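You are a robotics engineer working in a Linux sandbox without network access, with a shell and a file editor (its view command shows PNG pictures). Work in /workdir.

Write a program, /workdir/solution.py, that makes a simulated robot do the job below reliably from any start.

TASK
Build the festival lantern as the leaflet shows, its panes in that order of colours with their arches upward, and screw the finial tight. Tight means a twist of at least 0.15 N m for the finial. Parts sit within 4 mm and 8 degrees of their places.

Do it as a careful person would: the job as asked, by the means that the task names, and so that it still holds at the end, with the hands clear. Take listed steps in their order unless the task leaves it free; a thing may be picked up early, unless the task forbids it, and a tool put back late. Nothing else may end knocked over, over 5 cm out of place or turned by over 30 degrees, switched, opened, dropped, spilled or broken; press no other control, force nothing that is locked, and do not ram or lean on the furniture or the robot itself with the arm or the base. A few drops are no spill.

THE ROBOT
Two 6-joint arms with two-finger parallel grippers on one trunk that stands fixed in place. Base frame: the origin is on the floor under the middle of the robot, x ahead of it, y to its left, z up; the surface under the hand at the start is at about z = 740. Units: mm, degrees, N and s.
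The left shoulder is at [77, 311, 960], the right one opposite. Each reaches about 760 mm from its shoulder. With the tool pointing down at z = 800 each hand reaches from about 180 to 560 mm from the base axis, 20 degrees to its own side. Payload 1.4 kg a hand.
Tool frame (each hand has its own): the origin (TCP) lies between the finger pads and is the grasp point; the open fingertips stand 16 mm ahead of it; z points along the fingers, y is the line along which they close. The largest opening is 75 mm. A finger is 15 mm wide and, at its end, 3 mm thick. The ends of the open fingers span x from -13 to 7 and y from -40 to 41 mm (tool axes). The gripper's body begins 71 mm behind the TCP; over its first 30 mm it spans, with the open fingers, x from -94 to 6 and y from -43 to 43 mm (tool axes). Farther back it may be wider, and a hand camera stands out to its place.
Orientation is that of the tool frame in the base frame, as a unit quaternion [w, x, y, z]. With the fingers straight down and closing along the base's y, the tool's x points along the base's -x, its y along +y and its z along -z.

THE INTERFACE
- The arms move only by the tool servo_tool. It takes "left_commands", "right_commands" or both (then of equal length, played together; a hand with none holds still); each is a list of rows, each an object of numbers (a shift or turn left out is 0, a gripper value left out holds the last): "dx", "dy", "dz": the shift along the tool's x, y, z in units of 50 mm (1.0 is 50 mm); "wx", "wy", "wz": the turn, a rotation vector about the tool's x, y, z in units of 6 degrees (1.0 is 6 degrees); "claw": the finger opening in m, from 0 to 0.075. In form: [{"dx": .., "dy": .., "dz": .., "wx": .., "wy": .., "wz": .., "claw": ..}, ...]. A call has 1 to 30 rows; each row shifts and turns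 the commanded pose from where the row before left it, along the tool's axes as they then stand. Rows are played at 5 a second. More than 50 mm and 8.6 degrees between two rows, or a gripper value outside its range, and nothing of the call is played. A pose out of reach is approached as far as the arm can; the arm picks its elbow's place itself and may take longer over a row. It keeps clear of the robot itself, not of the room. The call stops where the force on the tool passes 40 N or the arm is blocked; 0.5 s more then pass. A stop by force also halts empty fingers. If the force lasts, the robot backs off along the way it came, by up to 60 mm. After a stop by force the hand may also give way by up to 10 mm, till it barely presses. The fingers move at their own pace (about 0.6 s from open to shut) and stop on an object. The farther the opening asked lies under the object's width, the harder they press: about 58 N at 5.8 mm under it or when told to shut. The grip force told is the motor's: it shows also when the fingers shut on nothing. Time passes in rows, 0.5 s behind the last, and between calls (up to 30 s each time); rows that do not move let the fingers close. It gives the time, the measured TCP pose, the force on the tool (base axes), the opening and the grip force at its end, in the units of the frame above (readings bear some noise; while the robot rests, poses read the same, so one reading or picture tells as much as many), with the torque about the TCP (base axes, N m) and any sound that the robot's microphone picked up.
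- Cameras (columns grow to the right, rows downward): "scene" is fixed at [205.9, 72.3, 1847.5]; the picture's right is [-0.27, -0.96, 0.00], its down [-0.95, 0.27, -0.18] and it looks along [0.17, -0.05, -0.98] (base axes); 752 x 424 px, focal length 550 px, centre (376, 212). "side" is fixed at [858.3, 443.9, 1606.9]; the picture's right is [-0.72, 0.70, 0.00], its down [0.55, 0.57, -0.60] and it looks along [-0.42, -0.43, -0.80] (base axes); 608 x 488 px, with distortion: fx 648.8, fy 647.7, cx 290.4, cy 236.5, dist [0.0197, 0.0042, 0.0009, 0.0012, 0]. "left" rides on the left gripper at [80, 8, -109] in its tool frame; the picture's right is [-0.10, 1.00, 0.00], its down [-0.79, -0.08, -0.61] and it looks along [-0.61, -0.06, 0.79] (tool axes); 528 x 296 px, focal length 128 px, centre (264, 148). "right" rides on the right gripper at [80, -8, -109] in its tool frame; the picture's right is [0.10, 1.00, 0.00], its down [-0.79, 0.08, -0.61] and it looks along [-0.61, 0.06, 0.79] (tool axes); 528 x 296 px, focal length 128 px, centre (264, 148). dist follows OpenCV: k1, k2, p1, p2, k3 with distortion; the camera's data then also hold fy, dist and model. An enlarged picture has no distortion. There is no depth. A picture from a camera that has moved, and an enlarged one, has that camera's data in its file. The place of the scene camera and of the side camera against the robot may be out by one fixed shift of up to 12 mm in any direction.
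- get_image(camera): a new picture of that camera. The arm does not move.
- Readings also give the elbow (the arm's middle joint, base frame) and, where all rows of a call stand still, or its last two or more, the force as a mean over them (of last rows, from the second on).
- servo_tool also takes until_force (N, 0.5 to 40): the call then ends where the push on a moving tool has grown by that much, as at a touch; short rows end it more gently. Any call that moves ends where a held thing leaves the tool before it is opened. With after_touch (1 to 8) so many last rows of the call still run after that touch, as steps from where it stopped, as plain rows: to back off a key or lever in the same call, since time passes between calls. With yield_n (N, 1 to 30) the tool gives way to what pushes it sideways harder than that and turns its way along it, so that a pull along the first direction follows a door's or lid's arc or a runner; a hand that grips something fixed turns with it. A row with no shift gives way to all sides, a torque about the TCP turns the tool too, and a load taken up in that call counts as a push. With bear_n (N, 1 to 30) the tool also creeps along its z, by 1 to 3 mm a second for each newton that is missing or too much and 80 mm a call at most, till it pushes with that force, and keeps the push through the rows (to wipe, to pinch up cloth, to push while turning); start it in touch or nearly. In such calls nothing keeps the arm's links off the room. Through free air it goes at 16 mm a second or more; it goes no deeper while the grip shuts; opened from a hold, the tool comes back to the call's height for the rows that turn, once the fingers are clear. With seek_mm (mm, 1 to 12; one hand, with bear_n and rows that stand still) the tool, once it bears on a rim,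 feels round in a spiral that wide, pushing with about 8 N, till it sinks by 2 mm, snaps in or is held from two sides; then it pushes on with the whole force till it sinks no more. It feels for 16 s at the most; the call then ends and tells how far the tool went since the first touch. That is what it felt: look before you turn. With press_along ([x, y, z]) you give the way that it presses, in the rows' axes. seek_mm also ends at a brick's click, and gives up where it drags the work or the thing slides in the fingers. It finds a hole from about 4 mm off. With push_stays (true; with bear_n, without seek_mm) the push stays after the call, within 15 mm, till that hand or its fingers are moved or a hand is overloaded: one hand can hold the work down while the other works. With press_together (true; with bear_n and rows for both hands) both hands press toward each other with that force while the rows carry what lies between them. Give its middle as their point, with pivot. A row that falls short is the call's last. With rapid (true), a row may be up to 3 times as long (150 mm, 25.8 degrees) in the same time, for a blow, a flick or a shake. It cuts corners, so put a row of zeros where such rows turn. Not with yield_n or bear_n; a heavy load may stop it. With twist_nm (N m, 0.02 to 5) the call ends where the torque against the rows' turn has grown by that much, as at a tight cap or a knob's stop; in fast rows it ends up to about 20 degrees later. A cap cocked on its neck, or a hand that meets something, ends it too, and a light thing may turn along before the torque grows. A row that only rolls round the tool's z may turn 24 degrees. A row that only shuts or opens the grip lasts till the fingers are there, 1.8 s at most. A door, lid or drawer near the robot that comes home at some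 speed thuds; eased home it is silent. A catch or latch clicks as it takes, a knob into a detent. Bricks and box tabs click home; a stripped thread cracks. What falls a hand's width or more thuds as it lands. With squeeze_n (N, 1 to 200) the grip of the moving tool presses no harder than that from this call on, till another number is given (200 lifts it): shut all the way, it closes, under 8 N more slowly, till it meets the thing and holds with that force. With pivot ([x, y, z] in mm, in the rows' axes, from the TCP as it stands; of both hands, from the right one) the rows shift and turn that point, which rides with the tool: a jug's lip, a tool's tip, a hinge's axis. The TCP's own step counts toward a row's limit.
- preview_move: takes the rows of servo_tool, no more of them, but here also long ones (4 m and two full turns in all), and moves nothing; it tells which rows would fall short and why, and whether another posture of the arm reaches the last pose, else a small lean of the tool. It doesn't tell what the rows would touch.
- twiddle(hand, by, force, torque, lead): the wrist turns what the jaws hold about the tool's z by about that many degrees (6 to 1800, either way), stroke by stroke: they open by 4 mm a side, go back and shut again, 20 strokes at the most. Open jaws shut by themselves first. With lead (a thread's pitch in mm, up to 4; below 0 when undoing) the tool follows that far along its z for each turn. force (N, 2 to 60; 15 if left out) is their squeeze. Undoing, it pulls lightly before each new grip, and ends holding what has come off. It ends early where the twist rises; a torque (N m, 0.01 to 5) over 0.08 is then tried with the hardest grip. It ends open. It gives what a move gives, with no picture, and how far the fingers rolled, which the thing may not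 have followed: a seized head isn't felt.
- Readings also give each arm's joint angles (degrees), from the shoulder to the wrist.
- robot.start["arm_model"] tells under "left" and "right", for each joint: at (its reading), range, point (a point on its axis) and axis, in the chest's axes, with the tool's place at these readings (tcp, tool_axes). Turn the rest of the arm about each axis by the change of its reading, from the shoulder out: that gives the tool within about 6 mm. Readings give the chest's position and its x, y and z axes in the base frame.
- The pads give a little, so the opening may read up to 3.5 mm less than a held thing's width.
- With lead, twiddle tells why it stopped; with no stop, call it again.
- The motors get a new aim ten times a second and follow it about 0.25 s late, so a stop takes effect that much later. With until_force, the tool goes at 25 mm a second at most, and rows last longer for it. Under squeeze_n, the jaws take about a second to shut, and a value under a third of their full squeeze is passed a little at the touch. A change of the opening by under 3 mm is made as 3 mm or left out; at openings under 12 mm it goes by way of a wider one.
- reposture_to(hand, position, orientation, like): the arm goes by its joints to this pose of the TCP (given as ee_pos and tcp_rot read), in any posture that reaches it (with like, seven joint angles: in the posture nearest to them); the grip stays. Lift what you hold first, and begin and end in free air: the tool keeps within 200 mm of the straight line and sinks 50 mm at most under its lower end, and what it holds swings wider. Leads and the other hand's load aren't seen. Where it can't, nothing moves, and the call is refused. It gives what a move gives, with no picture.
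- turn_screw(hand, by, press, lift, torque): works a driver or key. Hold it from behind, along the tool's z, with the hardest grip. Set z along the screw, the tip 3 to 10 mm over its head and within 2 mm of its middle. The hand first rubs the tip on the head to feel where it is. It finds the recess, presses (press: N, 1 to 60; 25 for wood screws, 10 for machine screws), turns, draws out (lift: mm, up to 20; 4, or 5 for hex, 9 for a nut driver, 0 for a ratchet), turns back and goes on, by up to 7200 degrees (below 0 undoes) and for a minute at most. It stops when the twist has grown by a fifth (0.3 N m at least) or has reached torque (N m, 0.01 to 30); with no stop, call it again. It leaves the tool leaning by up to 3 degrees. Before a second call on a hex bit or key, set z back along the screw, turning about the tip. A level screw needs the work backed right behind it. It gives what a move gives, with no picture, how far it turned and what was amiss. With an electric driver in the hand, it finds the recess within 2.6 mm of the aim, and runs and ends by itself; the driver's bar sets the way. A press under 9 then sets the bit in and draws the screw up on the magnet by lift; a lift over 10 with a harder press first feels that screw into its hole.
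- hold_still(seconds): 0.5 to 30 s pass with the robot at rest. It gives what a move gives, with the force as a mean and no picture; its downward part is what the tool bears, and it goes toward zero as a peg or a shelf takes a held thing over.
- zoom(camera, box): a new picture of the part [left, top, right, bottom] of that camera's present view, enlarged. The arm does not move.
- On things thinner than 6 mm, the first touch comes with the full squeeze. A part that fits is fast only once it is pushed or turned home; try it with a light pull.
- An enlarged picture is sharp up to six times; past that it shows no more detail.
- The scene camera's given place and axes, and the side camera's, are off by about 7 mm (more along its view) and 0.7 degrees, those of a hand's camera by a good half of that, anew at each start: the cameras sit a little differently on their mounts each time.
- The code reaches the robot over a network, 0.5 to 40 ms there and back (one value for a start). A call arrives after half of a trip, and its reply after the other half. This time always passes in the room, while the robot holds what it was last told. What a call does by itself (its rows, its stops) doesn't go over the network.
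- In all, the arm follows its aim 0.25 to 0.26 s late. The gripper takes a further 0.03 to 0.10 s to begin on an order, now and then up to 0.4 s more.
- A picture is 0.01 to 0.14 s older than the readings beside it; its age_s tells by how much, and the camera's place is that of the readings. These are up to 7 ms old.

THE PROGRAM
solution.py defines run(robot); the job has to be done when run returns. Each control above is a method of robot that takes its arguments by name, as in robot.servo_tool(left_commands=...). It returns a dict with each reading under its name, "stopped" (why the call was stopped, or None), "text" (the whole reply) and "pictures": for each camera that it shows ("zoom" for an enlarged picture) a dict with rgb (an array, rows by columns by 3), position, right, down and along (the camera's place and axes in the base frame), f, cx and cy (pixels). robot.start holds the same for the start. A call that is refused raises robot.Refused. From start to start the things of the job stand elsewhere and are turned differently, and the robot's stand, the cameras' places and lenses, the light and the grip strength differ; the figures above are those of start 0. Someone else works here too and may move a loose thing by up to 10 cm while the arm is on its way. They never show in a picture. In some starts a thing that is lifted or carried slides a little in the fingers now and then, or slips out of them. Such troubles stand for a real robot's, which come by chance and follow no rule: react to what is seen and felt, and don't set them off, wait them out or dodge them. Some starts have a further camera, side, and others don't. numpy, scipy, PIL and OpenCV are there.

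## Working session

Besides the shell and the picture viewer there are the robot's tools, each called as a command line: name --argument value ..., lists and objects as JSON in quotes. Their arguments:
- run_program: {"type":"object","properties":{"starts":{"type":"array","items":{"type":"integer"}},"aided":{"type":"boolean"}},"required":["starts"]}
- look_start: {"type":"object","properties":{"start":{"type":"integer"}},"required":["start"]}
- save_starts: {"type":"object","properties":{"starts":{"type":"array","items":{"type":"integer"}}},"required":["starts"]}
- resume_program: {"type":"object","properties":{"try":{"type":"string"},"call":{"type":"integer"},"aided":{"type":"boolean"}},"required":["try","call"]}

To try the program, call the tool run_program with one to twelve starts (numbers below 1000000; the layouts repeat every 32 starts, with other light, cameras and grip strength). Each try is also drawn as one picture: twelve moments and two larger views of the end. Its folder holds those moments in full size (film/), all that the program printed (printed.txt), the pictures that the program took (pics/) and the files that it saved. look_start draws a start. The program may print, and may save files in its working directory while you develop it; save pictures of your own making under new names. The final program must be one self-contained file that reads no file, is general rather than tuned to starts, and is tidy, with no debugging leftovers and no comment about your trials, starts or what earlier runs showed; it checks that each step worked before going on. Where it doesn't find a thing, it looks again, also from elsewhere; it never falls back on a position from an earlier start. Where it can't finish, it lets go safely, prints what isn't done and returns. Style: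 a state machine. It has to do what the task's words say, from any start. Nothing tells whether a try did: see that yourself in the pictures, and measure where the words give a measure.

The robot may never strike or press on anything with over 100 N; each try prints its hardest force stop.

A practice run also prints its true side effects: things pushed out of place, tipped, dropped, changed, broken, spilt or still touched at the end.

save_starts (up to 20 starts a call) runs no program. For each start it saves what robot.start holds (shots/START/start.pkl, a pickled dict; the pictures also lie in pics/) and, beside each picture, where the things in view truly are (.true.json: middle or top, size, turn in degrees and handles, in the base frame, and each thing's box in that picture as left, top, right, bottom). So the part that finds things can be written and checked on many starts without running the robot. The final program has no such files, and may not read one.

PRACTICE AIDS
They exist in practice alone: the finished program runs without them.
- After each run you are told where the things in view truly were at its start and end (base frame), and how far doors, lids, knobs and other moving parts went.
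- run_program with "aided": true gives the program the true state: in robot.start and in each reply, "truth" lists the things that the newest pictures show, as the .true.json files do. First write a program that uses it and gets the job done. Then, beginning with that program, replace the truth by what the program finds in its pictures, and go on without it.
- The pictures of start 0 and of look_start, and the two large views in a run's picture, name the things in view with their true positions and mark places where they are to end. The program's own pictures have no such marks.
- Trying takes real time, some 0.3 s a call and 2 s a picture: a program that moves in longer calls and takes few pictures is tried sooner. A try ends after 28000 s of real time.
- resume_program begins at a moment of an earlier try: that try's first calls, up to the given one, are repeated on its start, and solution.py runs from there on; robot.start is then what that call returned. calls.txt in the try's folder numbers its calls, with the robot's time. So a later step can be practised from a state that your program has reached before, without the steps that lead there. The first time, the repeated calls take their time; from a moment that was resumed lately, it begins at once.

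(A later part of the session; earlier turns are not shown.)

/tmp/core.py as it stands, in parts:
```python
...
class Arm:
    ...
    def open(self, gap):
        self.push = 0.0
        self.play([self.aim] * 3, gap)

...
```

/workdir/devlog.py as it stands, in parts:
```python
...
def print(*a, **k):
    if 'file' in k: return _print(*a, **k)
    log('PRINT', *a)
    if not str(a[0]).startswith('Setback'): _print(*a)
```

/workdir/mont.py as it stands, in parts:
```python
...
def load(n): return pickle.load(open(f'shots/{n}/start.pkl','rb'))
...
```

```bash
cd /workdir && cat src/h_arm.py src/d_vision.py
```

```text
# ---------------------------------------------------------------------------- cameras and arms

class Setback(Exception):
    """A step has not worked out."""


class Eye:
    """One of the robot's cameras."""

    def __init__(self, robot, name):
        picture = robot.start['pictures'][name]
        axes = squared(np.c_[picture['right'], picture['down'], picture['along']])
        self.robot, self.name, self.body = robot, name, Body(name, T=pose(picture['position'], axes))
        self.balances = []
        self.wide = self.view(picture)

    def view(self, picture, wide=True):
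        balance = mat_colour(picture['rgb']) if wide else None
        if balance is not None:
            self.balances.append(balance)
        return View(picture, self.body, np.median(self.balances, 0) if self.balances else USUAL_MAT)

    def look(self):
        self.wide = self.view(self.robot.get_image(camera=self.name)['pictures'][self.name])
        return self.wide

    def zoom(self, point, radius):
        """An enlarged view of what lies within a radius of a point."""
        size = self.wide.size
        far = max(carry(inverse(self.body.world), point)[2], 30.0)
        half = size * np.clip(radius * self.wide.f / far / size[1], 1 / 12, 0.49)
        middle = np.clip(self.wide.project(point) + 0.5, half, size - half)
        reply = self.robot.zoom(camera=self.name, box=[float(each) for each in np.r_[middle - half, middle + half]])
        return self.view(reply['pictures']['zoom'], wide=False)


def match_fingertips(view, hand):
    """Moves a hand's camera till the fingertips fit its view, against the table or the mat. Tells whether they do."""
    camera, tips = view.camera, Body('fingertips', hand.solids[2::3], parent=hand)
    given, outcomes = camera.T, [(0.6, camera.T)]
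    for material in ('backdrop', 'mat'):
        camera.T = given
        scene = [hand, Body('backdrop', [Hull(box((-900, -900, 100), (900, 900, 110)), material)], parent=hand)]
        match = Match([view], scene, {camera: [3.5, 3.5, 3.5, 0.35, 0.35, 0.35]}, [36, 24, 16, 10, 6, 4], [tips], 3.0)
        outcomes.append((match.support()[1], camera.T))
    camera.T = max(outcomes, key=lambda outcome: outcome[0])[1]
    return camera.T is not given


class Arm:
    """An arm: where its hand truly is, and how to send it somewhere.

    The readings miss some faults: offsets of the joints, their sag under weight, play in the wrist, and the
    true places of the arm's foot and of its fingers. Each look through the hand's camera tells more about them.
    """

    FAULTS = np.r_[0.4, 0.45, 0.1, 2.2, 1.5, 1.6, 0.05, 0.05, 0.35, 0.9, 0.35, 0.05,
                   16, 12, 16, 0.4, 1.0, 0.7, 0.5, 0.5, 0.5, 0.2, 0.2, 0.2]
    DRIFT = np.r_[0.05, 0.03, 0.03, 0.08, 0.08, 0.08, np.zeros(6), 0.25, 0.25, 0.25, np.zeros(9)]
    PLAY = 11   # the fault that is the first joint's play
    FRICTION = np.r_[0.03, 0.12, 0.06, 0.10, 0.10, 0.10]     # how far each motor trails its aim
    SOFTNESS = np.r_[0.17, 0.17, 0.12, 4.2, 4.2, 6.0]        # and how much farther for each N m
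    ROW = ('dx', 'dy', 'dz', 'wx', 'wy', 'wz')

    def __init__(self, robot, side):
        start = robot.start
        self.robot, self.side, self.outward = robot, side, 1 if side == 'left' else -1
        chest = pose(start['chest position'], squared(np.transpose(start['chest axes'])))
        self.linkage = Linkage(start['arm_model'][side], chest)
        self.tool, self.load, self.ready = Body('hand', T=self.reading_in(start)), None, False
        self.eye = Eye(robot, side)
        self.eye.body.attach(self.tool)
        self.eye.body.solids = CAMERA_SOLIDS
        self.board, self.faults, self.spread = np.eye(4), np.zeros(len(self.FAULTS)), np.diag(self.FAULTS ** 2)
        self.faults[self.PLAY] = 0.12
        self.sense, self.sag = np.zeros(6), np.zeros(6)     # which way each joint last went; how far it rests off its aim
        self.push, self.rub = 0.0, 4.0      # how hard the fingers are to press downward; the force that friction feigns
        self.note(start)
        self.aim = self.read

    def find_fingertips(self):
        """Finds where the hand's camera sits, from the fingertips in its picture. Tells whether they show well."""
        self.eye.look()
        view = self.eye.zoom(carry(self.tool.T, [-10, 0, 0]), 42)
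        self.ready = match_fingertips(view, self.tool)
        return self.ready

    # where the hand is

    def reading_in(self, reply):
        return pose(reply[self.side + '_ee_pos'], Rotation.from_quat(np.roll(reply[self.side + '_tcp_rot'], -1)).as_matrix())

    def note(self, reply):
        self.read, self.stopped = self.reading_in(reply), reply.get('stopped')
        if f'{self.side} hand out of reach' in reply.get('text', ''):
            self.stopped = self.stopped or 'out of reach'
        self.gap = reply[self.side + '_finger_gap']
        self.force, self.torque = np.array(reply[self.side + '_ft_force']), np.array(reply[self.side + '_torque'])
        self.tool.solids = hand_solids(round(self.gap))
        self.locate()

    def locate(self):
        root = pose(self.linkage.root)
        self.foot = inverse(self.board) @ root @ from_step(self.faults[12:18]) @ inverse(root)
        self.fingers = from_step(self.faults[18:])
        self.joints = self.linkage.solve(self.read, clip=True)
        self.joints = self.joints + self.give(self.joints) @ self.faults[:12]
        self.tool.T = self.pose_at(self.joints)

    def levers(self, joints):
        """The levers on each joint of weights at the upper arm, the forearm, the wrist, the gripper and the pads."""
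        T, points, axes = self.linkage.chain(joints)
        middles = np.r_[(points[1:3] + points[2:4]) / 2, points[4:5], carry(T, [[-44, 0, -100], PADS[:3, 3]])]
        levers = (np.cross(UP, middles - points[:, None]) * axes[:, None]).sum(-1)
        return levers * (np.arange(6)[:, None] <= [1, 2, 3, 5, 5])

    def give(self, joints):
        """How far the joints stand from their readings for one unit of each of their faults."""
        load = self.levers(joints) @ [1.0, 1.0, 0.6, 0.9, -self.push / 9.81] / 100
        return np.c_[np.eye(6), np.diag(load)[:, 1:5], np.diag(np.tanh(10 * load))[:, 3], -np.diag(self.sense)[:, 0]]

    def lead(self, joints, push):
        """How far the motors' aims must lie beyond these joint angles for the fingers to press downward so hard."""
        return self.SOFTNESS * self.levers(joints)[:, -1] * push / 1000

    def twist_about(self, point):
        """The torque on the hand about the upright through a point."""
        return self.torque[2] + np.cross(self.tool.T[:3, 3] - point, self.force)[2] / 1000

    def pose_at(self, joints):
        return self.foot @ self.linkage.chain(joints)[0] @ self.fingers

    def joints_for(self, T):
        return self.linkage.solve(inverse(self.foot) @ T @ inverse(self.fingers))

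    def margin(self, joints):
        return self.linkage.margin(joints - self.faults[:6])

    def bones(self, joints):
        """The tool's pose at these joint angles, and points along the middle of the forearm and the wrist."""
        T, points, _ = self.linkage.chain(joints)
        T = self.foot @ T @ self.fingers
        elbow, wrist, hinge = carry(self.foot, points[2:5])
        crossing = carry(T, self.linkage.crossing)
        return T, np.r_[np.linspace(elbow, wrist, 8)[3:], np.linspace(wrist, crossing, 3)[1:],
                        np.linspace(crossing, crossing + 75 * unit(hinge - crossing), 3)[1:]]

    def distance(self, way, other):
        """How near to the other arm this one comes along a way, from middle to middle."""
        def points(arm, joints):
            T, links = arm.bones(joints)
            return np.r_[links, carry(T, [(0, 0, 0), (-70, 0, -80), (-20, 0, -80), (-45, 0, -160), (80, 0, -120)])]

        theirs = points(other, other.joints)
        return min(np.linalg.norm(points(self, joints)[:, None] - theirs, axis=2).min() for joints in way)

    def reading_for(self, joints):
        """What the joints read when they stand at these angles."""
        nearly = joints - self.give(joints) @ self.faults[:12]
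        return joints - self.give(nearly) @ self.faults[:12]

    def effects(self):
        """How the hand's pose, in its own frame, depends on the faults."""
        T, points, axes = self.linkage.chain(self.joints)
        points, axes = np.r_[points, [self.linkage.root] * 3], np.r_[axes, np.eye(3)]
        turns = np.c_[np.radians(np.cross(axes, T[:3, 3] - points)) @ T[:3, :3], axes @ T[:3, :3]].T
        return np.c_[turns[:, :6] @ self.give(self.joints), np.r_[T[:3, :3].T, np.zeros((3, 3))], turns[:, 6:], np.eye(6)]

    def doubt(self, wobble=1.0):
        """The covariance of the hand's pose before a look."""
        self.spread = self.spread + np.diag((wobble * self.DRIFT) ** 2)
        return self.effects() @ self.spread @ self.effects().T

    def learn(self, seen, doubt):
        """Takes in the pose of the hand that a look has shown, and its covariance."""
        effects = self.effects()
        before = effects @ self.spread @ effects.T
        gain = self.spread @ effects.T @ np.linalg.inv(before)
        for _ in range(2):
            self.locate()
            self.faults = self.faults + gain @ to_step(inverse(self.tool.T) @ seen)
        self.spread = self.spread - gain @ (before - doubt) @ gain.T
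        self.locate()

    # moving it

    def play(self, readings, claw=None, **options):
        """Aims the tool at one pose after another, a row each if it is near. Tells whether all rows were played."""
        aims = [self.aim]
        for goal in readings:
            start, (far, angle) = aims[-1], apart(aims[-1], goal)
            count = math.ceil(max(far / 48, angle / 8.3, 0.1))
            aims += [between(start, goal, (k + 1) / count) for k in range(count)]
        steps = [to_step(inverse(a) @ b) / [50, 50, 50, 6, 6, 6] for a, b in zip(aims, aims[1:])]
        rows = [dict(zip(self.ROW, map(float, step))) for step in steps]
        if claw is not None:
            rows[max(len(rows) - 6, 0)]['claw'] = float(np.clip(claw, 0, 75)) / 1000
        for first in range(0, len(rows), 30):
            self.note(self.robot.servo_tool(**{self.side + '_commands': rows[first:first + 30]}, **options))
            if self.stopped:
                self.resume()
                return False
            self.aim = aims[min(first + 30, len(rows))]
        return True

    def resume(self):
        """Takes up the aim anew after a stop, once the hand has come to rest."""
        stopped = self.stopped
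        self.note(self.robot.servo_tool(**{self.side + '_commands': [dict.fromkeys(self.ROW, 0.0)] * 3}))
        self.aim, self.push, self.stopped = self.read, 0.0, stopped

    def aims_for(self, way, push):
        """The aims that take the joints along a way, with a lead for their friction, their play and the push."""
        aims = []
        for before, joints, self.push in zip([self.joints] + way, way, np.linspace(self.push, push, len(way) + 1)[1:]):
            self.sense = np.clip(self.sense + (joints - before) / 0.08, -1, 1)
            self.sag = self.sag * math.exp(-np.abs(joints - before).max() / 60)
            lead = self.sense * self.FRICTION + self.sag + self.lead(joints, self.push)
            aims.append(self.linkage.chain(self.reading_for(joints) + lead)[0])
        return aims

    def follow(self, way, claw=None, free=True, push=0.0):
        """Moves by these joint angles, ending with this push; free tells that nothing is touched on the way."""
        start, aims = self.aim, self.aims_for(way, push)
        self.play(aims + aims[-1:] * (3 if push else 1), claw)
        trouble = self.stopped
        if norm(self.force) > (12 + 2 * self.rub if free else push + 25) or 'force' in (trouble or ''):
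            trouble = trouble or 'it has touched something'
            reached = int(np.argmin([apart(aim, self.read)[0] for aim in aims]))
            self.play(([start] + aims)[reached::-1][:5] + [([start] + aims)[max(reached - 4, 0)]])
        if trouble:
            raise Setback(f'the {self.side} arm was stopped: {trouble}')
        if free and apart(self.aim, self.read)[0] > 9:  # farther than a free hand trails: the robot has moved the aim
            self.aim, self.sag = pose(self.read[:3, 3], self.aim[:3, :3]), np.zeros(6)
        elif free:
            trail = self.linkage.solve(self.aim, True) - self.linkage.solve(self.read, True)
            sag = 0.4 * self.sag + 0.6 * (trail - self.sense * self.FRICTION)
            self.sag = sag / max(1.0, np.abs(sag).max() / 3)
            self.rub += 0.2 * (norm(self.force) - self.rub)

    def line(self, end, pace):
        """Joint angles along the straight line to a pose, as far as the arm reaches; and by how much it falls short."""
        far, angle = apart(self.tool.T, end)
        length = max(far, 4.5 * angle, 0.01)
        count = math.ceil(length / pace)
        way = self.joints_for(np.array([between(self.tool.T, end, (k + 1) / count) for k in range(count)]))
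        way = way[np.minimum.accumulate(self.margin(way)) >= min(0, self.margin(self.joints) - 2)]
        return list(way), length * (1 - len(way) / count)

    def glide(self, T, pace=8.0, free=True, push=0.0, slack=5.0):
        """Moves straight to a pose. At the edge of the arm's reach it may fall short by the slack."""
        way, shortfall = self.line(T, pace)
        if shortfall > slack:
            raise Setback(f'the {self.side} arm cannot reach there')
        self.follow(way or [self.joints], free=free, push=push)

    def withdraw(self, shift):
        """Takes the open hand away by a shift, or by as much of it as the arm can."""
        self.glide(shifted(self.tool.T, shift), slack=np.inf)

    def grips(self, width, excess=1.2):
        """Whether the fingers are shut on something of this width, or wider by an excess."""
        return max(0.8, width - 4.5) < self.gap < width + excess

    def open(self, gap):
        self.push = 0.0
        self.play([self.aim] * 3, gap)

    def shut(self, squeeze):
        self.play([self.aim] * 6, 0, squeeze_n=squeeze)

# ---------------------------------------------------------------------------- matching models to pictures

def cast(bodies, eye, rays):
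    """Distance, material and body number of what the models show along these rays."""
    depth, material, owner = np.full(len(rays), np.inf), np.zeros(len(rays), int), np.full(len(rays), -1)
    for number, body in enumerate(bodies):
        T = body.world
        local_eye, local_rays = (eye - T[:3, 3]) @ T[:3, :3], rays @ T[:3, :3]
        for solid in body.solids:
            to_middle = solid.middle - local_eye
            beyond = to_middle @ to_middle - solid.reach ** 2
            i = np.flatnonzero(local_rays @ to_middle > (math.sqrt(beyond) if beyond > 0 else -np.inf))
            if len(i):
                t, face = solid.hit(local_eye, local_rays[i])
                nearer = t < depth[i]
                i = i[nearer]
                depth[i], material[i], owner[i] = t[nearer], face[nearer], number
    return depth, material, owner


class View:
    """A picture, and the body that stands for its camera (x right, y down, z along the view)."""

    def __init__(self, picture, camera, balance):
        self.rgb, self.camera, self.balance = picture['rgb'], camera, balance
        self.f, self.centre = float(picture['f']), np.array([picture['cx'], picture['cy']], float) - 0.5
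        self.size = np.array(self.rgb.shape[1::-1])
        self.smooth = cv2.GaussianBlur(self.rgb.astype(np.float32), (0, 0), 0.6)

    def project(self, points):
        local = carry(inverse(self.camera.world), points)
        return self.centre + self.f * local[..., :2] / np.maximum(local[..., 2:], 1e-3)

    def rays(self, pixels):
        flat = (np.asarray(pixels, float) - self.centre) / self.f
        return unit(np.concatenate([flat, np.ones_like(flat[..., :1])], -1)) @ self.camera.world[:3, :3].T

    def on_level(self, pixels, z):
        """The points at height z that show at these pixels."""
        eye, rays = self.camera.world[:3, 3], self.rays(pixels)
        return eye + rays * ((z - eye[2]) / np.minimum(rays[..., 2:], -1e-6))

    def inside(self, pixels, border=0.0):
        return ((pixels >= border) & (pixels <= self.size - 1 - border)).all(-1)

    def sample(self, pixels):
        pixels = pixels.astype(np.float32)
        return cv2.remap(self.smooth, pixels[..., 0], pixels[..., 1], cv2.INTER_LINEAR, borderMode=cv2.BORDER_REPLICATE)

    def colour(self, pixels):
        return colour_of(self.sample(pixels)) - self.balance

    def cast(self, bodies, pixels):
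        return cast(bodies, self.camera.world[:3, 3], self.rays(pixels))

    def kept(self):
        """This view, with a camera that stays where the picture was taken."""
        view = copy.copy(self)
        view.camera = Body('camera', T=self.camera.world)
        return view

    def outline(self, body, spacing):
        """Points along all edges of a body, about spacing pixels apart, and their directions, in its own frame."""
        eye = carry(inverse(body.world), self.camera.world[:3, 3])
        lines = np.concatenate([solid.lines(eye) for solid in body.solids])
        a, along = lines[:, 0] - eye, unit(lines[:, 1] - lines[:, 0])
        start = (a * along).sum(1)
        far = np.linalg.norm(a - start[:, None] * along, axis=1) + 1e-6
        first = np.arctan2(start, far)
        sweep = np.arctan2(start + np.linalg.norm(lines[:, 1] - lines[:, 0], axis=1), far) - first
        i, share = spread(np.round(sweep * self.f / spacing).astype(int))
        points = [lines[i, 0] + along[i] * (far[i] * np.tan(first[i] + share * sweep[i]) - start[i])[:, None]]
        directions = [along[i]]
        circles = np.concatenate([solid.circles for solid in body.solids])
        size = circles[:, 3] * self.f / np.linalg.norm(circles[:, :3] - eye, axis=1)
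        i, share = spread(np.minimum(np.round(2 * math.pi * size / spacing), 200).astype(int))
        cosine, sine = np.cos(2 * math.pi * share), np.sin(2 * math.pi * share)
        points.append(circles[i, :3] + circles[i, 3:] * np.c_[cosine, sine, 0 * sine])
        directions.append(np.c_[-sine, cosine, 0 * sine])
        return np.concatenate(points), np.concatenate(directions)


class Edges:
    """The places where a body's model shows a change of material in a view, and where the picture shows it."""

    REACH = 8

    def __init__(self, view, body, scene, search, spacing):
        self.view, self.body = view, body
        local, directions = view.outline(body, spacing)
        T, eye = body.world, view.camera.world[:3, 3]
        points = carry(T, local)
        pixels = view.project(points)
        i = np.flatnonzero(view.inside(pixels, 3))
        along = unit(view.project(points[i] + 0.01 * directions[i] @ T[:3, :3].T) - pixels[i])
        normal = along[:, ::-1] * [1, -1]
        depth, sides, _ = view.cast(scene, np.r_[pixels[i] - 0.004 * normal, pixels[i] + 0.004 * normal])
        depth, sides = depth.reshape(2, -1), sides.reshape(2, -1)
        keep = (np.abs(depth.min(0) - np.linalg.norm(points[i] - eye, axis=1)) < 1.2) & DISTINCT[sides[0], sides[1]]
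        i, normal, sides = i[keep], normal[keep], sides[:, keep]
        step = max(0.75, search / self.REACH)
        clear = view.cast(scene, np.r_[pixels[i] - 2.6 * step * normal, pixels[i] + 2.6 * step * normal])[1]
        keep = ~DISTINCT[clear.reshape(2, -1), sides].any(0)
        self.index, self.normal, self.sides = i[keep], normal[keep], sides[:, keep]
        self.local, self.found, self.weight = local[self.index], pixels[self.index], np.zeros(len(self.index))
        self.swelling = body.blur * ((self.found - view.project(carry(T, body.solids[0].middle))) * self.normal).sum(1)
        if len(self.index):
            self.search(step, search)

    def search(self, step, search):
        """Finds the step from the one material to the other across each edge, then its steepest place."""
        half = 3
        offsets = np.arange(-self.REACH - half, self.REACH + half + 1) * step
        colour = self.view.colour(self.found[:, None] + offsets[:, None] * self.normal[:, None])
        votes = vote(colour, self.sides[1][:, None], self.sides[0][:, None])
        count = len(offsets) - 2 * half
        score = sum(votes[:, half + k:half + k + count] - votes[:, half - k:half - k + count] for k in (1, 2, 3)) / 6
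        offsets = offsets[half:-half]
        best = (score - 0.25 * (offsets / search) ** 2).argmax(1)
        self.weight = np.clip((score[np.arange(len(best)), best] - 0.25) / 0.4, 0, 1)
        fine = offsets[best, None] + np.linspace(-3, 3, 13) * step
        rgb = self.view.sample(self.found[:, None] + fine[..., None] * self.normal[:, None])
        change = unit(rgb[:, -3:].mean(1) - rgb[:, :3].mean(1))
        slope = np.maximum(np.einsum('nkc,nc->nk', np.diff(rgb, axis=1), change), 0) ** 2 + 1e-9
        offset = (slope * (fine[:, 1:] + fine[:, :-1]) / 2).sum(1) / slope.sum(1)
        self.found = self.found + offset[:, None] * self.normal

    def misses(self):
        """How far, in pixels, the picture's edges lie from the model's."""
        return ((self.found - self.view.project(carry(self.body.world, self.local))) * self.normal).sum(1)

    def jacobian(self, free):
        """How the model's edges move for steps of the free bodies, each in its own frame."""
        C, points = self.view.camera.world, carry(self.body.world, self.local)
        seen = carry(inverse(C), points)
        pull = np.c_[self.normal, -(self.normal * seen[:, :2]).sum(1) / seen[:, 2]] * self.view.f / seen[:, 2:]
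        pull = pull @ C[:3, :3].T
        columns = []
        for body in free:
            sign, T = self.body.rides_on(body) - self.view.camera.rides_on(body), body.world
            lever = np.cross(points - T[:3, 3], pull) * math.pi / 180
            columns.append(sign * np.c_[pull @ T[:3, :3], lever @ T[:3, :3]])
        return np.concatenate(columns, 1)


class Match:
    """Moves some bodies till the models' edges lie on the pictures' edges.

    free maps each body that may move to how far it may be off: six deviations in its own frame, or a covariance.
    """

    EDGE_NOISE = 1.0

    def __init__(self, views, scene, free, searches, use=None, spacing=5.0):
        self.free = list(free)
        self.start = [body.T.copy() for body in self.free]
        self.prior = np.zeros((6 * len(free), 6 * len(free)))
        for k, doubt in enumerate(free.values()):
            doubt = np.asarray(doubt, float)
            self.prior[6 * k:6 * k + 6, 6 * k:6 * k + 6] = np.linalg.inv(np.diag(doubt ** 2) if doubt.ndim == 1 else doubt)
        self.covariance = np.linalg.inv(self.prior)
        for search in searches:
            self.edges = [Edges(view, body, scene, search, spacing) for view in views for body in use or scene
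                          if body.solids and any(body.rides_on(f) != view.camera.rides_on(f) for f in free)]
            self.edges = [edges for edges in self.edges if len(edges.index)]
            for tolerance in (0.5, 0.3, 0.2, 0.2):
                self.improve(max(0.7, tolerance * search), max(1.0, search / 4))

    def improve(self, tolerance, coarseness):
        drift = np.concatenate([to_step(inverse(start) @ body.T) for start, body in zip(self.start, self.free)])
        normal, pull = self.prior.copy(), -self.prior @ drift
        for edges in self.edges:
            misses, jacobian = edges.misses(), edges.jacobian(self.free)
            weight = edges.weight / (1 + (misses / tolerance) ** 2) ** 2 / (self.EDGE_NOISE * coarseness) ** 2
            terms = np.c_[jacobian, misses]
            sums, size = terms.T @ (terms * weight[:, None]), (weight * edges.swelling) @ terms
            sums -= np.outer(size, size) / (1 + weight @ edges.swelling ** 2)   # a wrong size tells nothing
            normal += sums[:-1, :-1]
            pull += sums[:-1, -1]
        self.covariance = np.linalg.inv(normal)
        for body, step in zip(self.free, (self.covariance @ pull).reshape(-1, 6)):
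            body.T = body.T @ from_step(step)

    def doubt(self, body):
        k = 6 * self.free.index(body)
        return self.covariance[k:k + 6, k:k + 6]

    def support(self, body=None, within=1.5):
        """How many edge points (of a body, or of all) the pictures bear out, and what share of them that is."""
        chosen = [edges for edges in self.edges if body is None or edges.body is body]
        good = sum(float((edges.weight * (np.abs(edges.misses()) < within)).sum()) for edges in chosen)
        return good, good / max(1, sum(len(edges.index) for edges in chosen))

    def shows(self, body):
        count, share = self.support(body)
        return count > 8 and share > 0.42
```

```bash
cd /workdir && cat devlog.py | head -220; ls runs/049_start140 | grep -E "^f0(4[4-9]|5)" | head -30
```

```text
# ---- development logging
import time as _time, pickle as _pickle, traceback as _tb, os as _os
import builtins as _bi; _print = _bi.print
np.set_printoptions(precision=2, suppress=True, linewidth=220)
_T0 = _time.time(); _LOG = open('log.txt', 'w'); _N = [0, 0.0, 0]; _TRUTH = [None]; _JOB = [None]; _OBS = []; _GF = [{}]; _BUDGET = [2000]
def log(*a):
    print(f'[{_N[0]:4d} {_N[1]:6.1f}]', *a, file=_LOG, flush=True)
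class _Robot:
    def __init__(s, r): s.r = r; s.start = r.start; s.Refused = r.Refused
    def __getattr__(s, n):
        def f(**k):
            r = getattr(s.r, n)(**k); _N[0] += 1; _N[1] = r.get('time_s', _N[1])
            if r.get('truth'): _TRUTH[0] = r['truth']
            _GF[0] = {x: r.get(x + '_gripper_force') for x in ('left', 'right')}
            if r.get('stopped'): log('   STOPPED', r['stopped'])
            t = r.get('text', '')
            if 'out of reach' in t: log('   OUTOFREACH', [l[:200] for l in t.split('\n') if 'out of reach' in l])
            for l in t.split('\n'):
                if any(w in l.lower() for w in ('sound', 'click', 'thud', 'crack', 'heard', 'micro')): log('   TEXT', l[:200])
            if n == 'servo_tool' and set(k) - {'left_commands', 'right_commands', 'squeeze_n'} or n in ('twiddle',): log('   REPLY', [l[:200] for l in t.split('\n') if not l.startswith(('left_', 'right_', 'chest', 'time_s'))])
            return r
        return f
def _overlay(view, scene, match):
    im = view.rgb[:, :, ::-1].copy()
    for e in match.edges:
        if e.view is view:
            for p, w, m in zip(view.project(carry(e.body.world, e.local)), e.weight, e.misses()):
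                q = np.round(p).astype(int)
                if 0 <= q[0] < im.shape[1] and 0 <= q[1] < im.shape[0]: im[q[1], q[0]] = (0, 255, 0) if w > .3 and abs(m) < 1.5 else (0, 0, 255)
    return im
def _pdesc(p):
    T = p.world; s = f'{p.name} {T[:3, 3]} ax{np.degrees(T[:2, 2])}'
    if p.parent: s += f' inhand {to_step(p.T @ _JOB[0].take.grip.T)}' if False else ''
    t = _TRUTH[0]
    if t and _JOB[0].O is not None:
        t = t['things'] if isinstance(t, dict) else t
        c = carry(T, (p.skin.min(0) + p.skin.max(0)) / 2); k = 'pane' if p.name in PANE_COLOURS else p.name
        t = [x for x in t if k in x['name'].split()[-1]]
        if t:
            x = min(t, key=lambda x: norm(x['centre'] - _JOB[0].O - c)); s += f' | est-true {c - (x["centre"] - _JOB[0].O)} tilt {x["tilt"]}'
    return s
_observe = Job.observe
def _obs(self, arm, focus, radius, parts=None, *a, **k):
    T0 = arm.tool.T.copy(); P0 = {p: p.T.copy() for p in parts or {}}; t = _time.process_time()
    views, m = _observe(self, arm, focus, radius, parts, *a, **k); _N[2] += 1
    log(f' obs{_N[2]} {arm.side[0]} tcp {arm.tool.T[:3, 3]} d {to_step(inverse(T0) @ arm.tool.T)} sup {m.support()[0]:.0f}/{m.support()[1]:.2f} {_time.process_time() - t:.1f}s')
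    for p in P0: log(f'      {_pdesc(p)} moved {to_step(inverse(P0[p]) @ p.T)} sup {m.support(p)[0]:.0f}/{m.support(p)[1]:.2f}')
    cv2.imwrite(f'o{_N[2]:03d}.jpg', np.hstack([_overlay(v, None, m) for v in views]), [1, 90, cv2.IMWRITE_JPEG_SAMPLING_FACTOR, cv2.IMWRITE_JPEG_SAMPLING_FACTOR_444])
    _OBS.append(dict(n=_N[2], call=_N[0], side=arm.side, tool=arm.tool.T, read=arm.read, gap=arm.gap, mount=arm.eye.body.T, bal=views[0].balance, free=[self.room.parts.index(p) for p in P0 if p in self.room.parts],
                     parts=[(p.name, p.world, p.steady, p.parent is not None) for p in self.room.parts], cams=[(v.f, v.centre) for v in views], camT=[v.camera.world for v in views], bals=[v.balance for v in views], base=self.room.base.T, leaf=self.room.leaflet.T, truth=_TRUTH[0]))
    return views, m
Job.observe = _obs
_play = Arm.play
def _pl(self, readings, claw=None, **o):
    r = _play(self, readings, claw, **o); e = self.foot[:3, :3] @ (self.read[:3, 3] - readings[-1][:3, 3])
    log(f'   play {self.side[0]} n{len(readings)} claw {claw} {o or ""} tcp {self.tool.T[:3, 3]} err {e} {apart(self.read, readings[-1])[1]:.2f} F {self.force} M {self.torque} gap {self.gap} g{_GF[0].get(self.side)}')
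    return r
Arm.play = _pl
def _sdesc(s):
    if s is None: return 'None'
    T = s.tool; q = s.arm.joints_for(T); return f'{s.arm.side[0]} at {s.seat[:3, 3].round()} tilt{angle_between(T[:3, 2], -UP):.0f} w{s.grip.width} c{s.cost:.1f} q{q.round()}'
_wr = Job.watch_roof
def _wroof(self):
    r = _wr(self); t = _TRUTH[0]; a = self.arm; s = ''
    if t:
        t = t['things'] if isinstance(t, dict) else t; d = {x['name'].split()[-1]: x for x in t}
        s = ' '.join(f"{k[0]} {(np.array(d[k]['centre']) - self.O)[:2]} y{d[k]['yaw']:.0f}" for k in ('dome', 'ring') if k in d)
    fz, mz = a.force[2], a.twist_about(self.part.world[:3, 3])
    log(f'ROOF a{self.angle:.0f} h{self.part.T[2, 3]:.1f} sway {self.sway()[:2].round(1)} tw {self.twist():.1f} push {a.push:.0f} Fz {fz:.1f} Mz {mz:.2f} raw {a.torque[2]:.2f} trim {self.trim[:2].round(1)} hand{to_step(inverse(spun(self.angle, self.part.world[:3, 3]) @ self.hold) @ a.tool.T).round(0)}', s)
    return r
Job.watch_roof = _wroof
def _outline(view, part, scene):
    im = view.rgb[:, :, ::-1].copy(); loc, d = view.outline(part, 4); P = carry(part.world, loc); px = view.project(P); i = np.flatnonzero(view.inside(px))
    if len(i):
        al = unit(view.project(P[i] + .01 * d[i] @ part.world[:3, :3].T) - px[i]); n = al[:, ::-1] * [1, -1]
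        dep = view.cast([part], np.r_[px[i] - .004 * n, px[i] + .004 * n])[0]
        for p in px[i][np.abs(dep.reshape(2, -1).min(0) - np.linalg.norm(P[i] - view.camera.world[:3, 3], axis=1)) < 1.2]: im[int(p[1] + .5), int(p[0] + .5)] = (0, 255, 0)
    return im
def _finder(name):
    f = globals()[name]
    def g(views, part, others, *a, **k):
        t = _time.process_time(); T0 = part.world; r = f(views, part, others, *a, **k)
        log('  FIND', name, r, _pdesc(part), f'z{part.world[2, 2]:.2f} perched {part.perched} moved {norm(carry(part.world - T0, part.middle)):.1f}', f'{_time.process_time() - t:.0f}s')
        _OBS.append(dict(n=-1, find=name, call=_N[0], side='', ok=r, T0=T0, T=part.world, name=part.name, camT=[v.camera.world for v in views], cams=[(v.f, v.centre) for v in views], bals=[v.balance for v in views], truth=_TRUTH[0],
                         base=_JOB[0].room.base.T, leaf=_JOB[0].room.leaflet.T, parts=[(p.name, p.world) for p in _JOB[0].room.parts if p is not part]))
        vs = sorted(views, key=lambda v: np.abs(v.project(part.centre) / v.size - .5).max())[:2]
        if vs and len({v.rgb.shape for v in vs}) == 1: cv2.imwrite(f'f{_N[0]:04d}_{name[5:]}_{part.name}.jpg', np.hstack([_outline(v, part, others) for v in vs]), [1, 90, cv2.IMWRITE_JPEG_SAMPLING_FACTOR, cv2.IMWRITE_JPEG_SAMPLING_FACTOR_444])
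        return r
    globals()[name] = g
for _n in ('find_part', 'find_near', 'find_in_hand'): _finder(_n)
_ts = Job.take_stock
def _tsl(self, view):
    n = len(self.doubtful); _ts(self, view)
    if len(self.doubtful) > n: log('  DOUBTFUL', [_pdesc(p) for p in self.doubtful[n:]])
Job.take_stock = _tsl
import io as _io, zlib as _zlib, base64 as _b64
View.__getstate__ = lambda s: {k: v for k, v in s.__dict__.items() if k not in ('rgb', 'smooth')}
def _vcopy(s):
    v = object.__new__(View); v.__dict__.update(s.__dict__); return v
View.__copy__ = _vcopy
Part.__getstate__ = lambda s: {k: v for k, v in s.__dict__.items() if k not in ('skin', 'solids')}
def _pset(s, d): Part.__init__(s, d['name']); s.__dict__.update(d)
Part.__setstate__ = _pset
class _P(_pickle.Pickler):
    def persistent_id(s, o):
        if isinstance(o, _Robot): return 'ROBOT'
        if isinstance(o, type) and globals().get(o.__name__) is o: return o.__name__
def _save(job, f, name):
    b = _io.BytesIO(); _P(b).dump((job, name, _N[:])); open(f, 'wb').write(_zlib.compress(b.getvalue()))
def _load(data, robot):
    u = type('U', (_pickle.Unpickler,), dict(persistent_load=lambda s, p: robot if p == 'ROBOT' else globals()[p]))(_io.BytesIO(_zlib.decompress(data)))
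    return u.load()
def _wrap(name):
    f = getattr(Job, name)
    def g(self, *a):
        log('STATE', name, self.step.name if self.step else '', f'sb{self.setbacks}', f'rt{_time.time() - _T0:.0f}')
        if name in ('choose', 'thread', 'reach', 'tighten', 'recover', 'fit', 'fetch', 'examine', 'nudge', 'search') and self.steps: _save(self, f'ck{_N[0]:04d}_{name}.pkl', name)
        try: r = f(self, *a)
        except Setback as e: log('SETBACK', name, e); raise
        except Exception as e: log('SETBACK CRASH', _tb.format_exc()); raise Setback('crash')
        if _N[0] > _BUDGET[0] and name not in ('give_up', 'finish'): log('BUDGET'); return State.END
        if name == 'survey': log(self.arms[0].board[:3, 3], [(p.name, p.T[:3, 3].round().tolist()) for p in self.room.parts[6:]])
        if name == 'plan' and r in (State.FETCH, State.CARRY): log('   take', _sdesc(self.take), '| put', _sdesc(self.put))
        return r
    setattr(Job, name, g)
for _n in [s.name.lower() for s in State]:
    if hasattr(Job, _n): _wrap(_n)
def run(robot):
    if '_CK' in globals() and robot.start.get('time_s', 0) > 1:
        job, name, n = _load(_b64.b64decode(_CK), _Robot(robot)); _JOB[0] = job; _N[:] = n; first = State[name.upper()]
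        for a in job.arms:
            st = a.stopped; a.note(robot.start) if a.side + '_ee_pos' in robot.start else None
            if apart(a.aim, a.read)[0] > 12: a.aim = a.read; job.witness = None; log('DIVERGED', a.side)
    else:
        job = _JOB[0] = Job(_Robot(robot)); job.O = None; t = robot.start.get('truth'); first = State.SURVEY
        if t:
            t = t['things'] if isinstance(t, dict) else t
            p = np.array([x['centre'] for x in t if 'pillar' in x['name']]); job.O = np.array([p[:, 0].min() + 100, p[:, 1].max() - 200, 749])
    try: experiment(job) if 'experiment' in globals() else job.run(first)
    except Exception: log(_tb.format_exc()); print(_tb.format_exc()[-300:])
    log('END cpu', _time.process_time()); _pickle.dump(_OBS, open('obs.pkl', 'wb'))
def print(*a, **k):
    if 'file' in k: return _print(*a, **k)
    log('PRINT', *a)
    if not str(a[0]).startswith('Setback'): _print(*a)
f0440_near_pillar.jpg
f0449_part_pillar.jpg
f0456_part_pillar.jpg
f0462_near_pillar.jpg
f0468_near_pillar.jpg
f0474_near_pillar.jpg
f0477_near_pillar.jpg
f0483_near_pillar.jpg
f0489_near_pillar.jpg
f0492_near_pillar.jpg
f0498_near_pillar.jpg
f0504_near_pillar.jpg
f0510_near_pillar.jpg
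f0516_near_pillar.jpg
f0519_near_pillar.jpg
f0525_near_pillar.jpg
```

View /workdir/runs/049_start140/f0456_part_pillar.jpg

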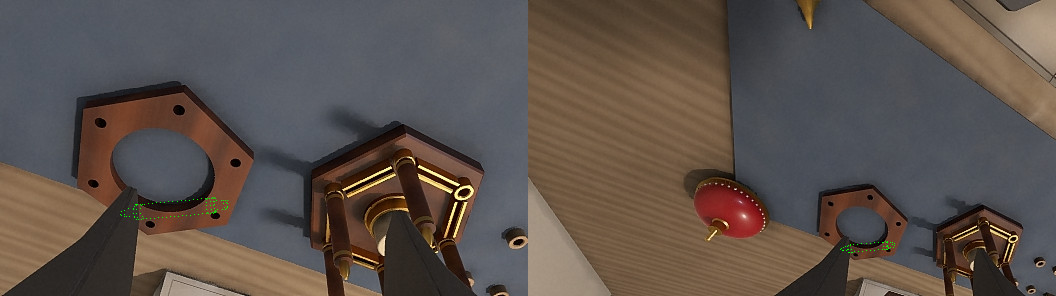

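View /workdir/runs/049_start140/f0462_near_pillar.jpg

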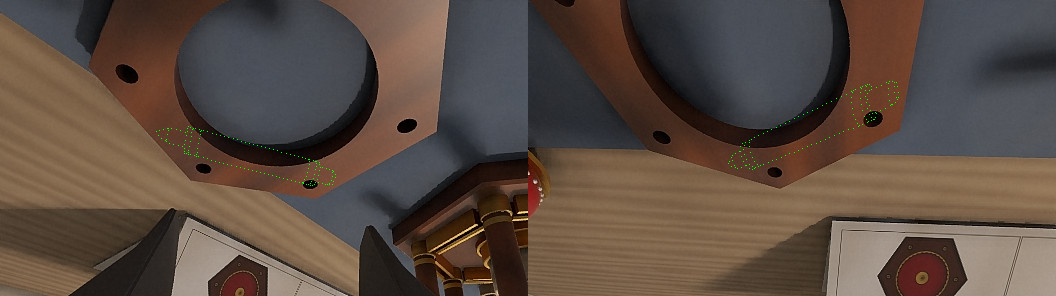

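```bash
cd /workdir && head -c 1500 runs/049_start140/log.txt | grep -a "holder" | cut -c1-600 | head -3; grep -a "FIND" runs/049_start140/log.txt | head -14 | cut -c1-220; python3 - <<'E'
import pickle, numpy as np
np.set_printoptions(precision=1, suppress=True)
o=pickle.load(open('runs/049_start140/obs.pkl','rb'))
for x in o:
    if x.get('find') and x['call'] in (456,462):
        print([(n,T[:3,3]) for n,T in x['parts'] if n in('ring','dome')])
        t=x['truth']; t=t['things'] if isinstance(t,dict) else t
        print([(y['name'],y['centre'],y['yaw']) for y in t if 'ring' in y['name'] or 'dome' in y['name']])
E
grep -aE "SETBACK|DOUBTFUL|STOPPED|OUTOFREACH|TEXT" runs/049_start140/log.txt | cut -c1-200 | head
```

```text
[  10    9.9]   FIND find_part True holder [-164.06  107.9    -0.  ] ax[ 0. -0.] | est-true [-0.05 -0.07 -0.1 ] tilt 0 z1.00 perched False moved 196.4 3s
[  10    9.9]   FIND find_part True dome [ 113.66 -410.29    0.93] ax[-0.48  0.97] | est-true [ 0.29 -0.52  0.93] tilt 0 z1.00 perched True moved 424.9 3s
[  10    9.9]   FIND find_part True ring [  55.09 -207.25   10.3 ] ax[-0.   -0.11] | est-true [-0.91  1.73 10.3 ] tilt 0 z1.00 perched False moved 214.7 2s
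[  10    9.9]   FIND find_part True candle [-224.15  -80.39   -9.  ] ax[-0.    0.02] | est-true [-0.15 -0.38  0.  ] tilt 0 z1.00 perched False moved 238.3 2s
[  10    9.9]   FIND find_part True holder [-164.06  107.9    -0.  ] ax[ 0. -0.] | est-true [-0.05 -0.07 -0.1 ] tilt 0 z1.00 perched False moved 196.4 3s
[  10    9.9]   FIND find_part True bead [-177.72 -465.8    -9.  ] ax[-0.  0.] z1.00 perched False moved 498.6 2s
[  10    9.9]   FIND find_part True finial [-192.43 -340.34   12.71] ax[53.89 19.46] z-0.00 perched False moved 378.3 2s
[  40   66.4]   FIND find_near True holder [-164.09  107.99    0.71] ax[0.01 0.1 ] | est-true [-0.08  0.03  0.61] tilt 0 z1.00 perched False moved 0.7 2s
[  65   93.4]   FIND find_in_hand True holder [-0.52  0.29 36.7 ] ax[-0.11 -0.63] | est-true [ 0.49  0.22 -0.4 ] tilt 1 z1.00 perched False moved 0.2 1s
[  71   97.3]   FIND find_in_hand True holder [-0.14 -0.35 24.94] ax[0.77 0.12] | est-true [-0.01 -0.32 -0.16] tilt 1 z1.00 perched False moved 0.1 0s
[  77   99.8]   FIND find_in_hand True holder [ 0.41 -0.28 17.85] ax[ 0.23 -0.41] | est-true [ 0.46 -0.32 -0.25] tilt 1 z1.00 perched False moved 0.2 0s
[  83  102.0]   FIND find_in_hand True holder [ 0.49 -0.23 17.48] ax[ 0.37 -0.41] | est-true [-0.44 -0.27 -0.62] tilt 1 z1.00 perched False moved 0.1 0s
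[  98  120.4]   FIND find_near True candle [-224.14  -81.05   -7.79] ax[-0.03  0.24] | est-true [-0.15 -0.94  1.21] tilt 0 z1.00 perched False moved 1.3 1s
[ 147  157.7]   FIND find_in_hand True candle [ 1.95  0.8  24.95] ax[-0.15 -0.19] | est-true [-0.11 -0.28  0.95] tilt 1 z1.00 perched False moved 0.3 0s
[ 440  408.5]   FIND find_near False pillar [ 50.02 200.03   0.  ] ax[-0.31  0.1 ] | est-true [ 20.73  -7.88 -68.  ] tilt 20 z1.00 perched False moved 0.0 2s
[('dome', array([ 113.7, -410.3,    0.9])), ('ring', array([  55.1, -207.3,   10.3]))]
[('roof ring', [621.0, -139.0, 755.0], 7.0), ('lantern dome', [678.0, -339.0, 794.0], 132.0)]
[('dome', array([ 113.7, -410.3,    0.9])), ('ring', array([  55.1, -207.3,   10.3]))]
[('roof ring', [621.0, -139.0, 755.0], 7.0), ('lantern dome', [678.0, -339.0, 794.0], 132.0)]
[ 432  396.5]    STOPPED stopped in row 5 (left hand): the held thing left the tool; the commanded pose is now the measured one
[ 433  397.6] SETBACK fetch the left arm was stopped: stopped in row 5 (left hand): the held thing left the tool; the commanded pose is now the measured one
[ 462  439.5] SETBACK nudge no hand can bring the pillar to its place
[ 468  449.6] SETBACK nudge no hand can bring the pillar to its place
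[ 474  459.6] SETBACK nudge no hand can bring the pillar to its place
[ 477  466.6] SETBACK nudge no hand can bring the pillar to its place
[ 483  475.6] SETBACK nudge no hand can bring the pillar to its place
[ 489  485.6] SETBACK nudge no hand can bring the pillar to its place
[ 492  492.7] SETBACK nudge no hand can bring the pillar to its place
[ 498  501.8] SETBACK nudge no hand can bring the pillar to its place
```

```bash
cd /workdir && for s in 128 132 134 135 136 137; do echo == $s; grep -aE "SETBACK|DOUBTFUL|STOPPED|OUTOFREACH|TEXT" runs/049_start$s/log.txt | cut -c1-170 | head -32; done
```

```text
== 128
[ 127  125.6] SETBACK fit the holder does not go in
[ 949  895.2]   DOUBTFUL ['pillar [ 57.76 -32.98  16.01] ax[-0.06 -0.04] | est-true [-0.29 -0.02  0.01] tilt 0']
== 132
[1147 1074.1] SETBACK reach the finial is not on its stud
== 134
[ 735  687.0] SETBACK fit the green is not to be seen in the hand
[ 763  708.1] SETBACK fit the green is not to be seen in the hand
[ 785  733.2] SETBACK check the green does not sit in its place
[ 835  779.2] SETBACK fit the green is not to be seen in the hand
[ 871  805.2] SETBACK fit the green is not to be seen in the hand
[ 932  865.2] SETBACK fit the green is not to be seen in the hand
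[ 960  887.7] SETBACK fit the green is not to be seen in the hand
[1001  928.7]    STOPPED stopped in row 11 (left hand): the held thing left the tool; the commanded pose is now the measured one
[1002  929.9] SETBACK carry the left arm was stopped: stopped in row 11 (left hand): the held thing left the tool; the commanded pose is now the measured one
[1238 1206.0] SETBACK fit the green does not go home
[1597 1582.1] SETBACK fit the bead does not go home
== 135
[ 101  116.6]   DOUBTFUL ['pillar [ 50. 145.   0.] ax[0. 0.] | est-true [0. 0. 0.] tilt 0']
[ 638  599.2]   DOUBTFUL ['pillar [-57.68 -32.24  15.92] ax[-0.05 -0.03] | est-true [-57.73  31.73  -0.08] tilt 0', 'pillar [-1.35 67.32 16.04] ax[-0.15  0.01] | est-true
[ 657  634.5]   DOUBTFUL ['pillar [55.59 34.47 16.1 ] ax[-0.08 -0.01] | est-true [-0.48 -0.53  0.1 ] tilt 0']
[ 729  739.5] SETBACK fetch the pillar has slid in the fingers
[ 950  998.5]   DOUBTFUL ['pillar [56.44 34.59 16.12] ax[-0.16  0.04] | est-true [-0.71 -0.37  0.12] tilt 0']
[1013 1067.1]   DOUBTFUL ['pillar [56.45 34.63 16.15] ax[-0.15 -0.  ] | est-true [-0.69 -0.38  0.15] tilt 0']
[1447 1461.8] SETBACK check the bead does not sit in its place
== 136
[1022  980.2] SETBACK reach the finial is not on its stud
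== 137
[ 120  134.3]    OUTOFREACH ["right hand out of reach, approached as far as the arm can: row 15 (row 15: the arm would meet the robot's body; short by 9.0 mm and 6.0 degr
[ 121  135.4] SETBACK fetch the right arm was stopped: out of reach
[ 126  146.1]    OUTOFREACH ["right hand out of reach, approached as far as the arm can: row 10 (row 10: the arm would meet the robot's body; short by 0.0 mm and 4.0 degr
[ 127  147.3] SETBACK examine the right arm was stopped: out of reach
[ 131  153.7]    OUTOFREACH ["right hand out of reach, approached as far as the arm can: row 11 (row 11: the arm would meet the robot's body; short by 0.0 mm and 4.0 degr
[ 132  154.8] SETBACK examine the right arm was stopped: out of reach
[ 133  156.1]    OUTOFREACH ["right hand out of reach, approached as far as the arm can: row 2 (row 2: the arm would meet the robot's body; short by 2.0 mm and 6.0 degree
[ 134  157.2] SETBACK examine the right arm was stopped: out of reach
[ 135  158.5]    OUTOFREACH ["right hand out of reach, approached as far as the arm can: row 2 (row 2: the arm would meet the robot's body; short by 1.0 mm and 6.0 degree
[ 136  159.7] SETBACK examine the right arm was stopped: out of reach
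[ 137  161.0]    OUTOFREACH ["right hand out of reach, approached as far as the arm can: row 2 (row 2: the arm would meet the robot's body; short by 1.0 mm and 6.0 degree
[ 138  162.1] SETBACK examine the right arm was stopped: out of reach
```

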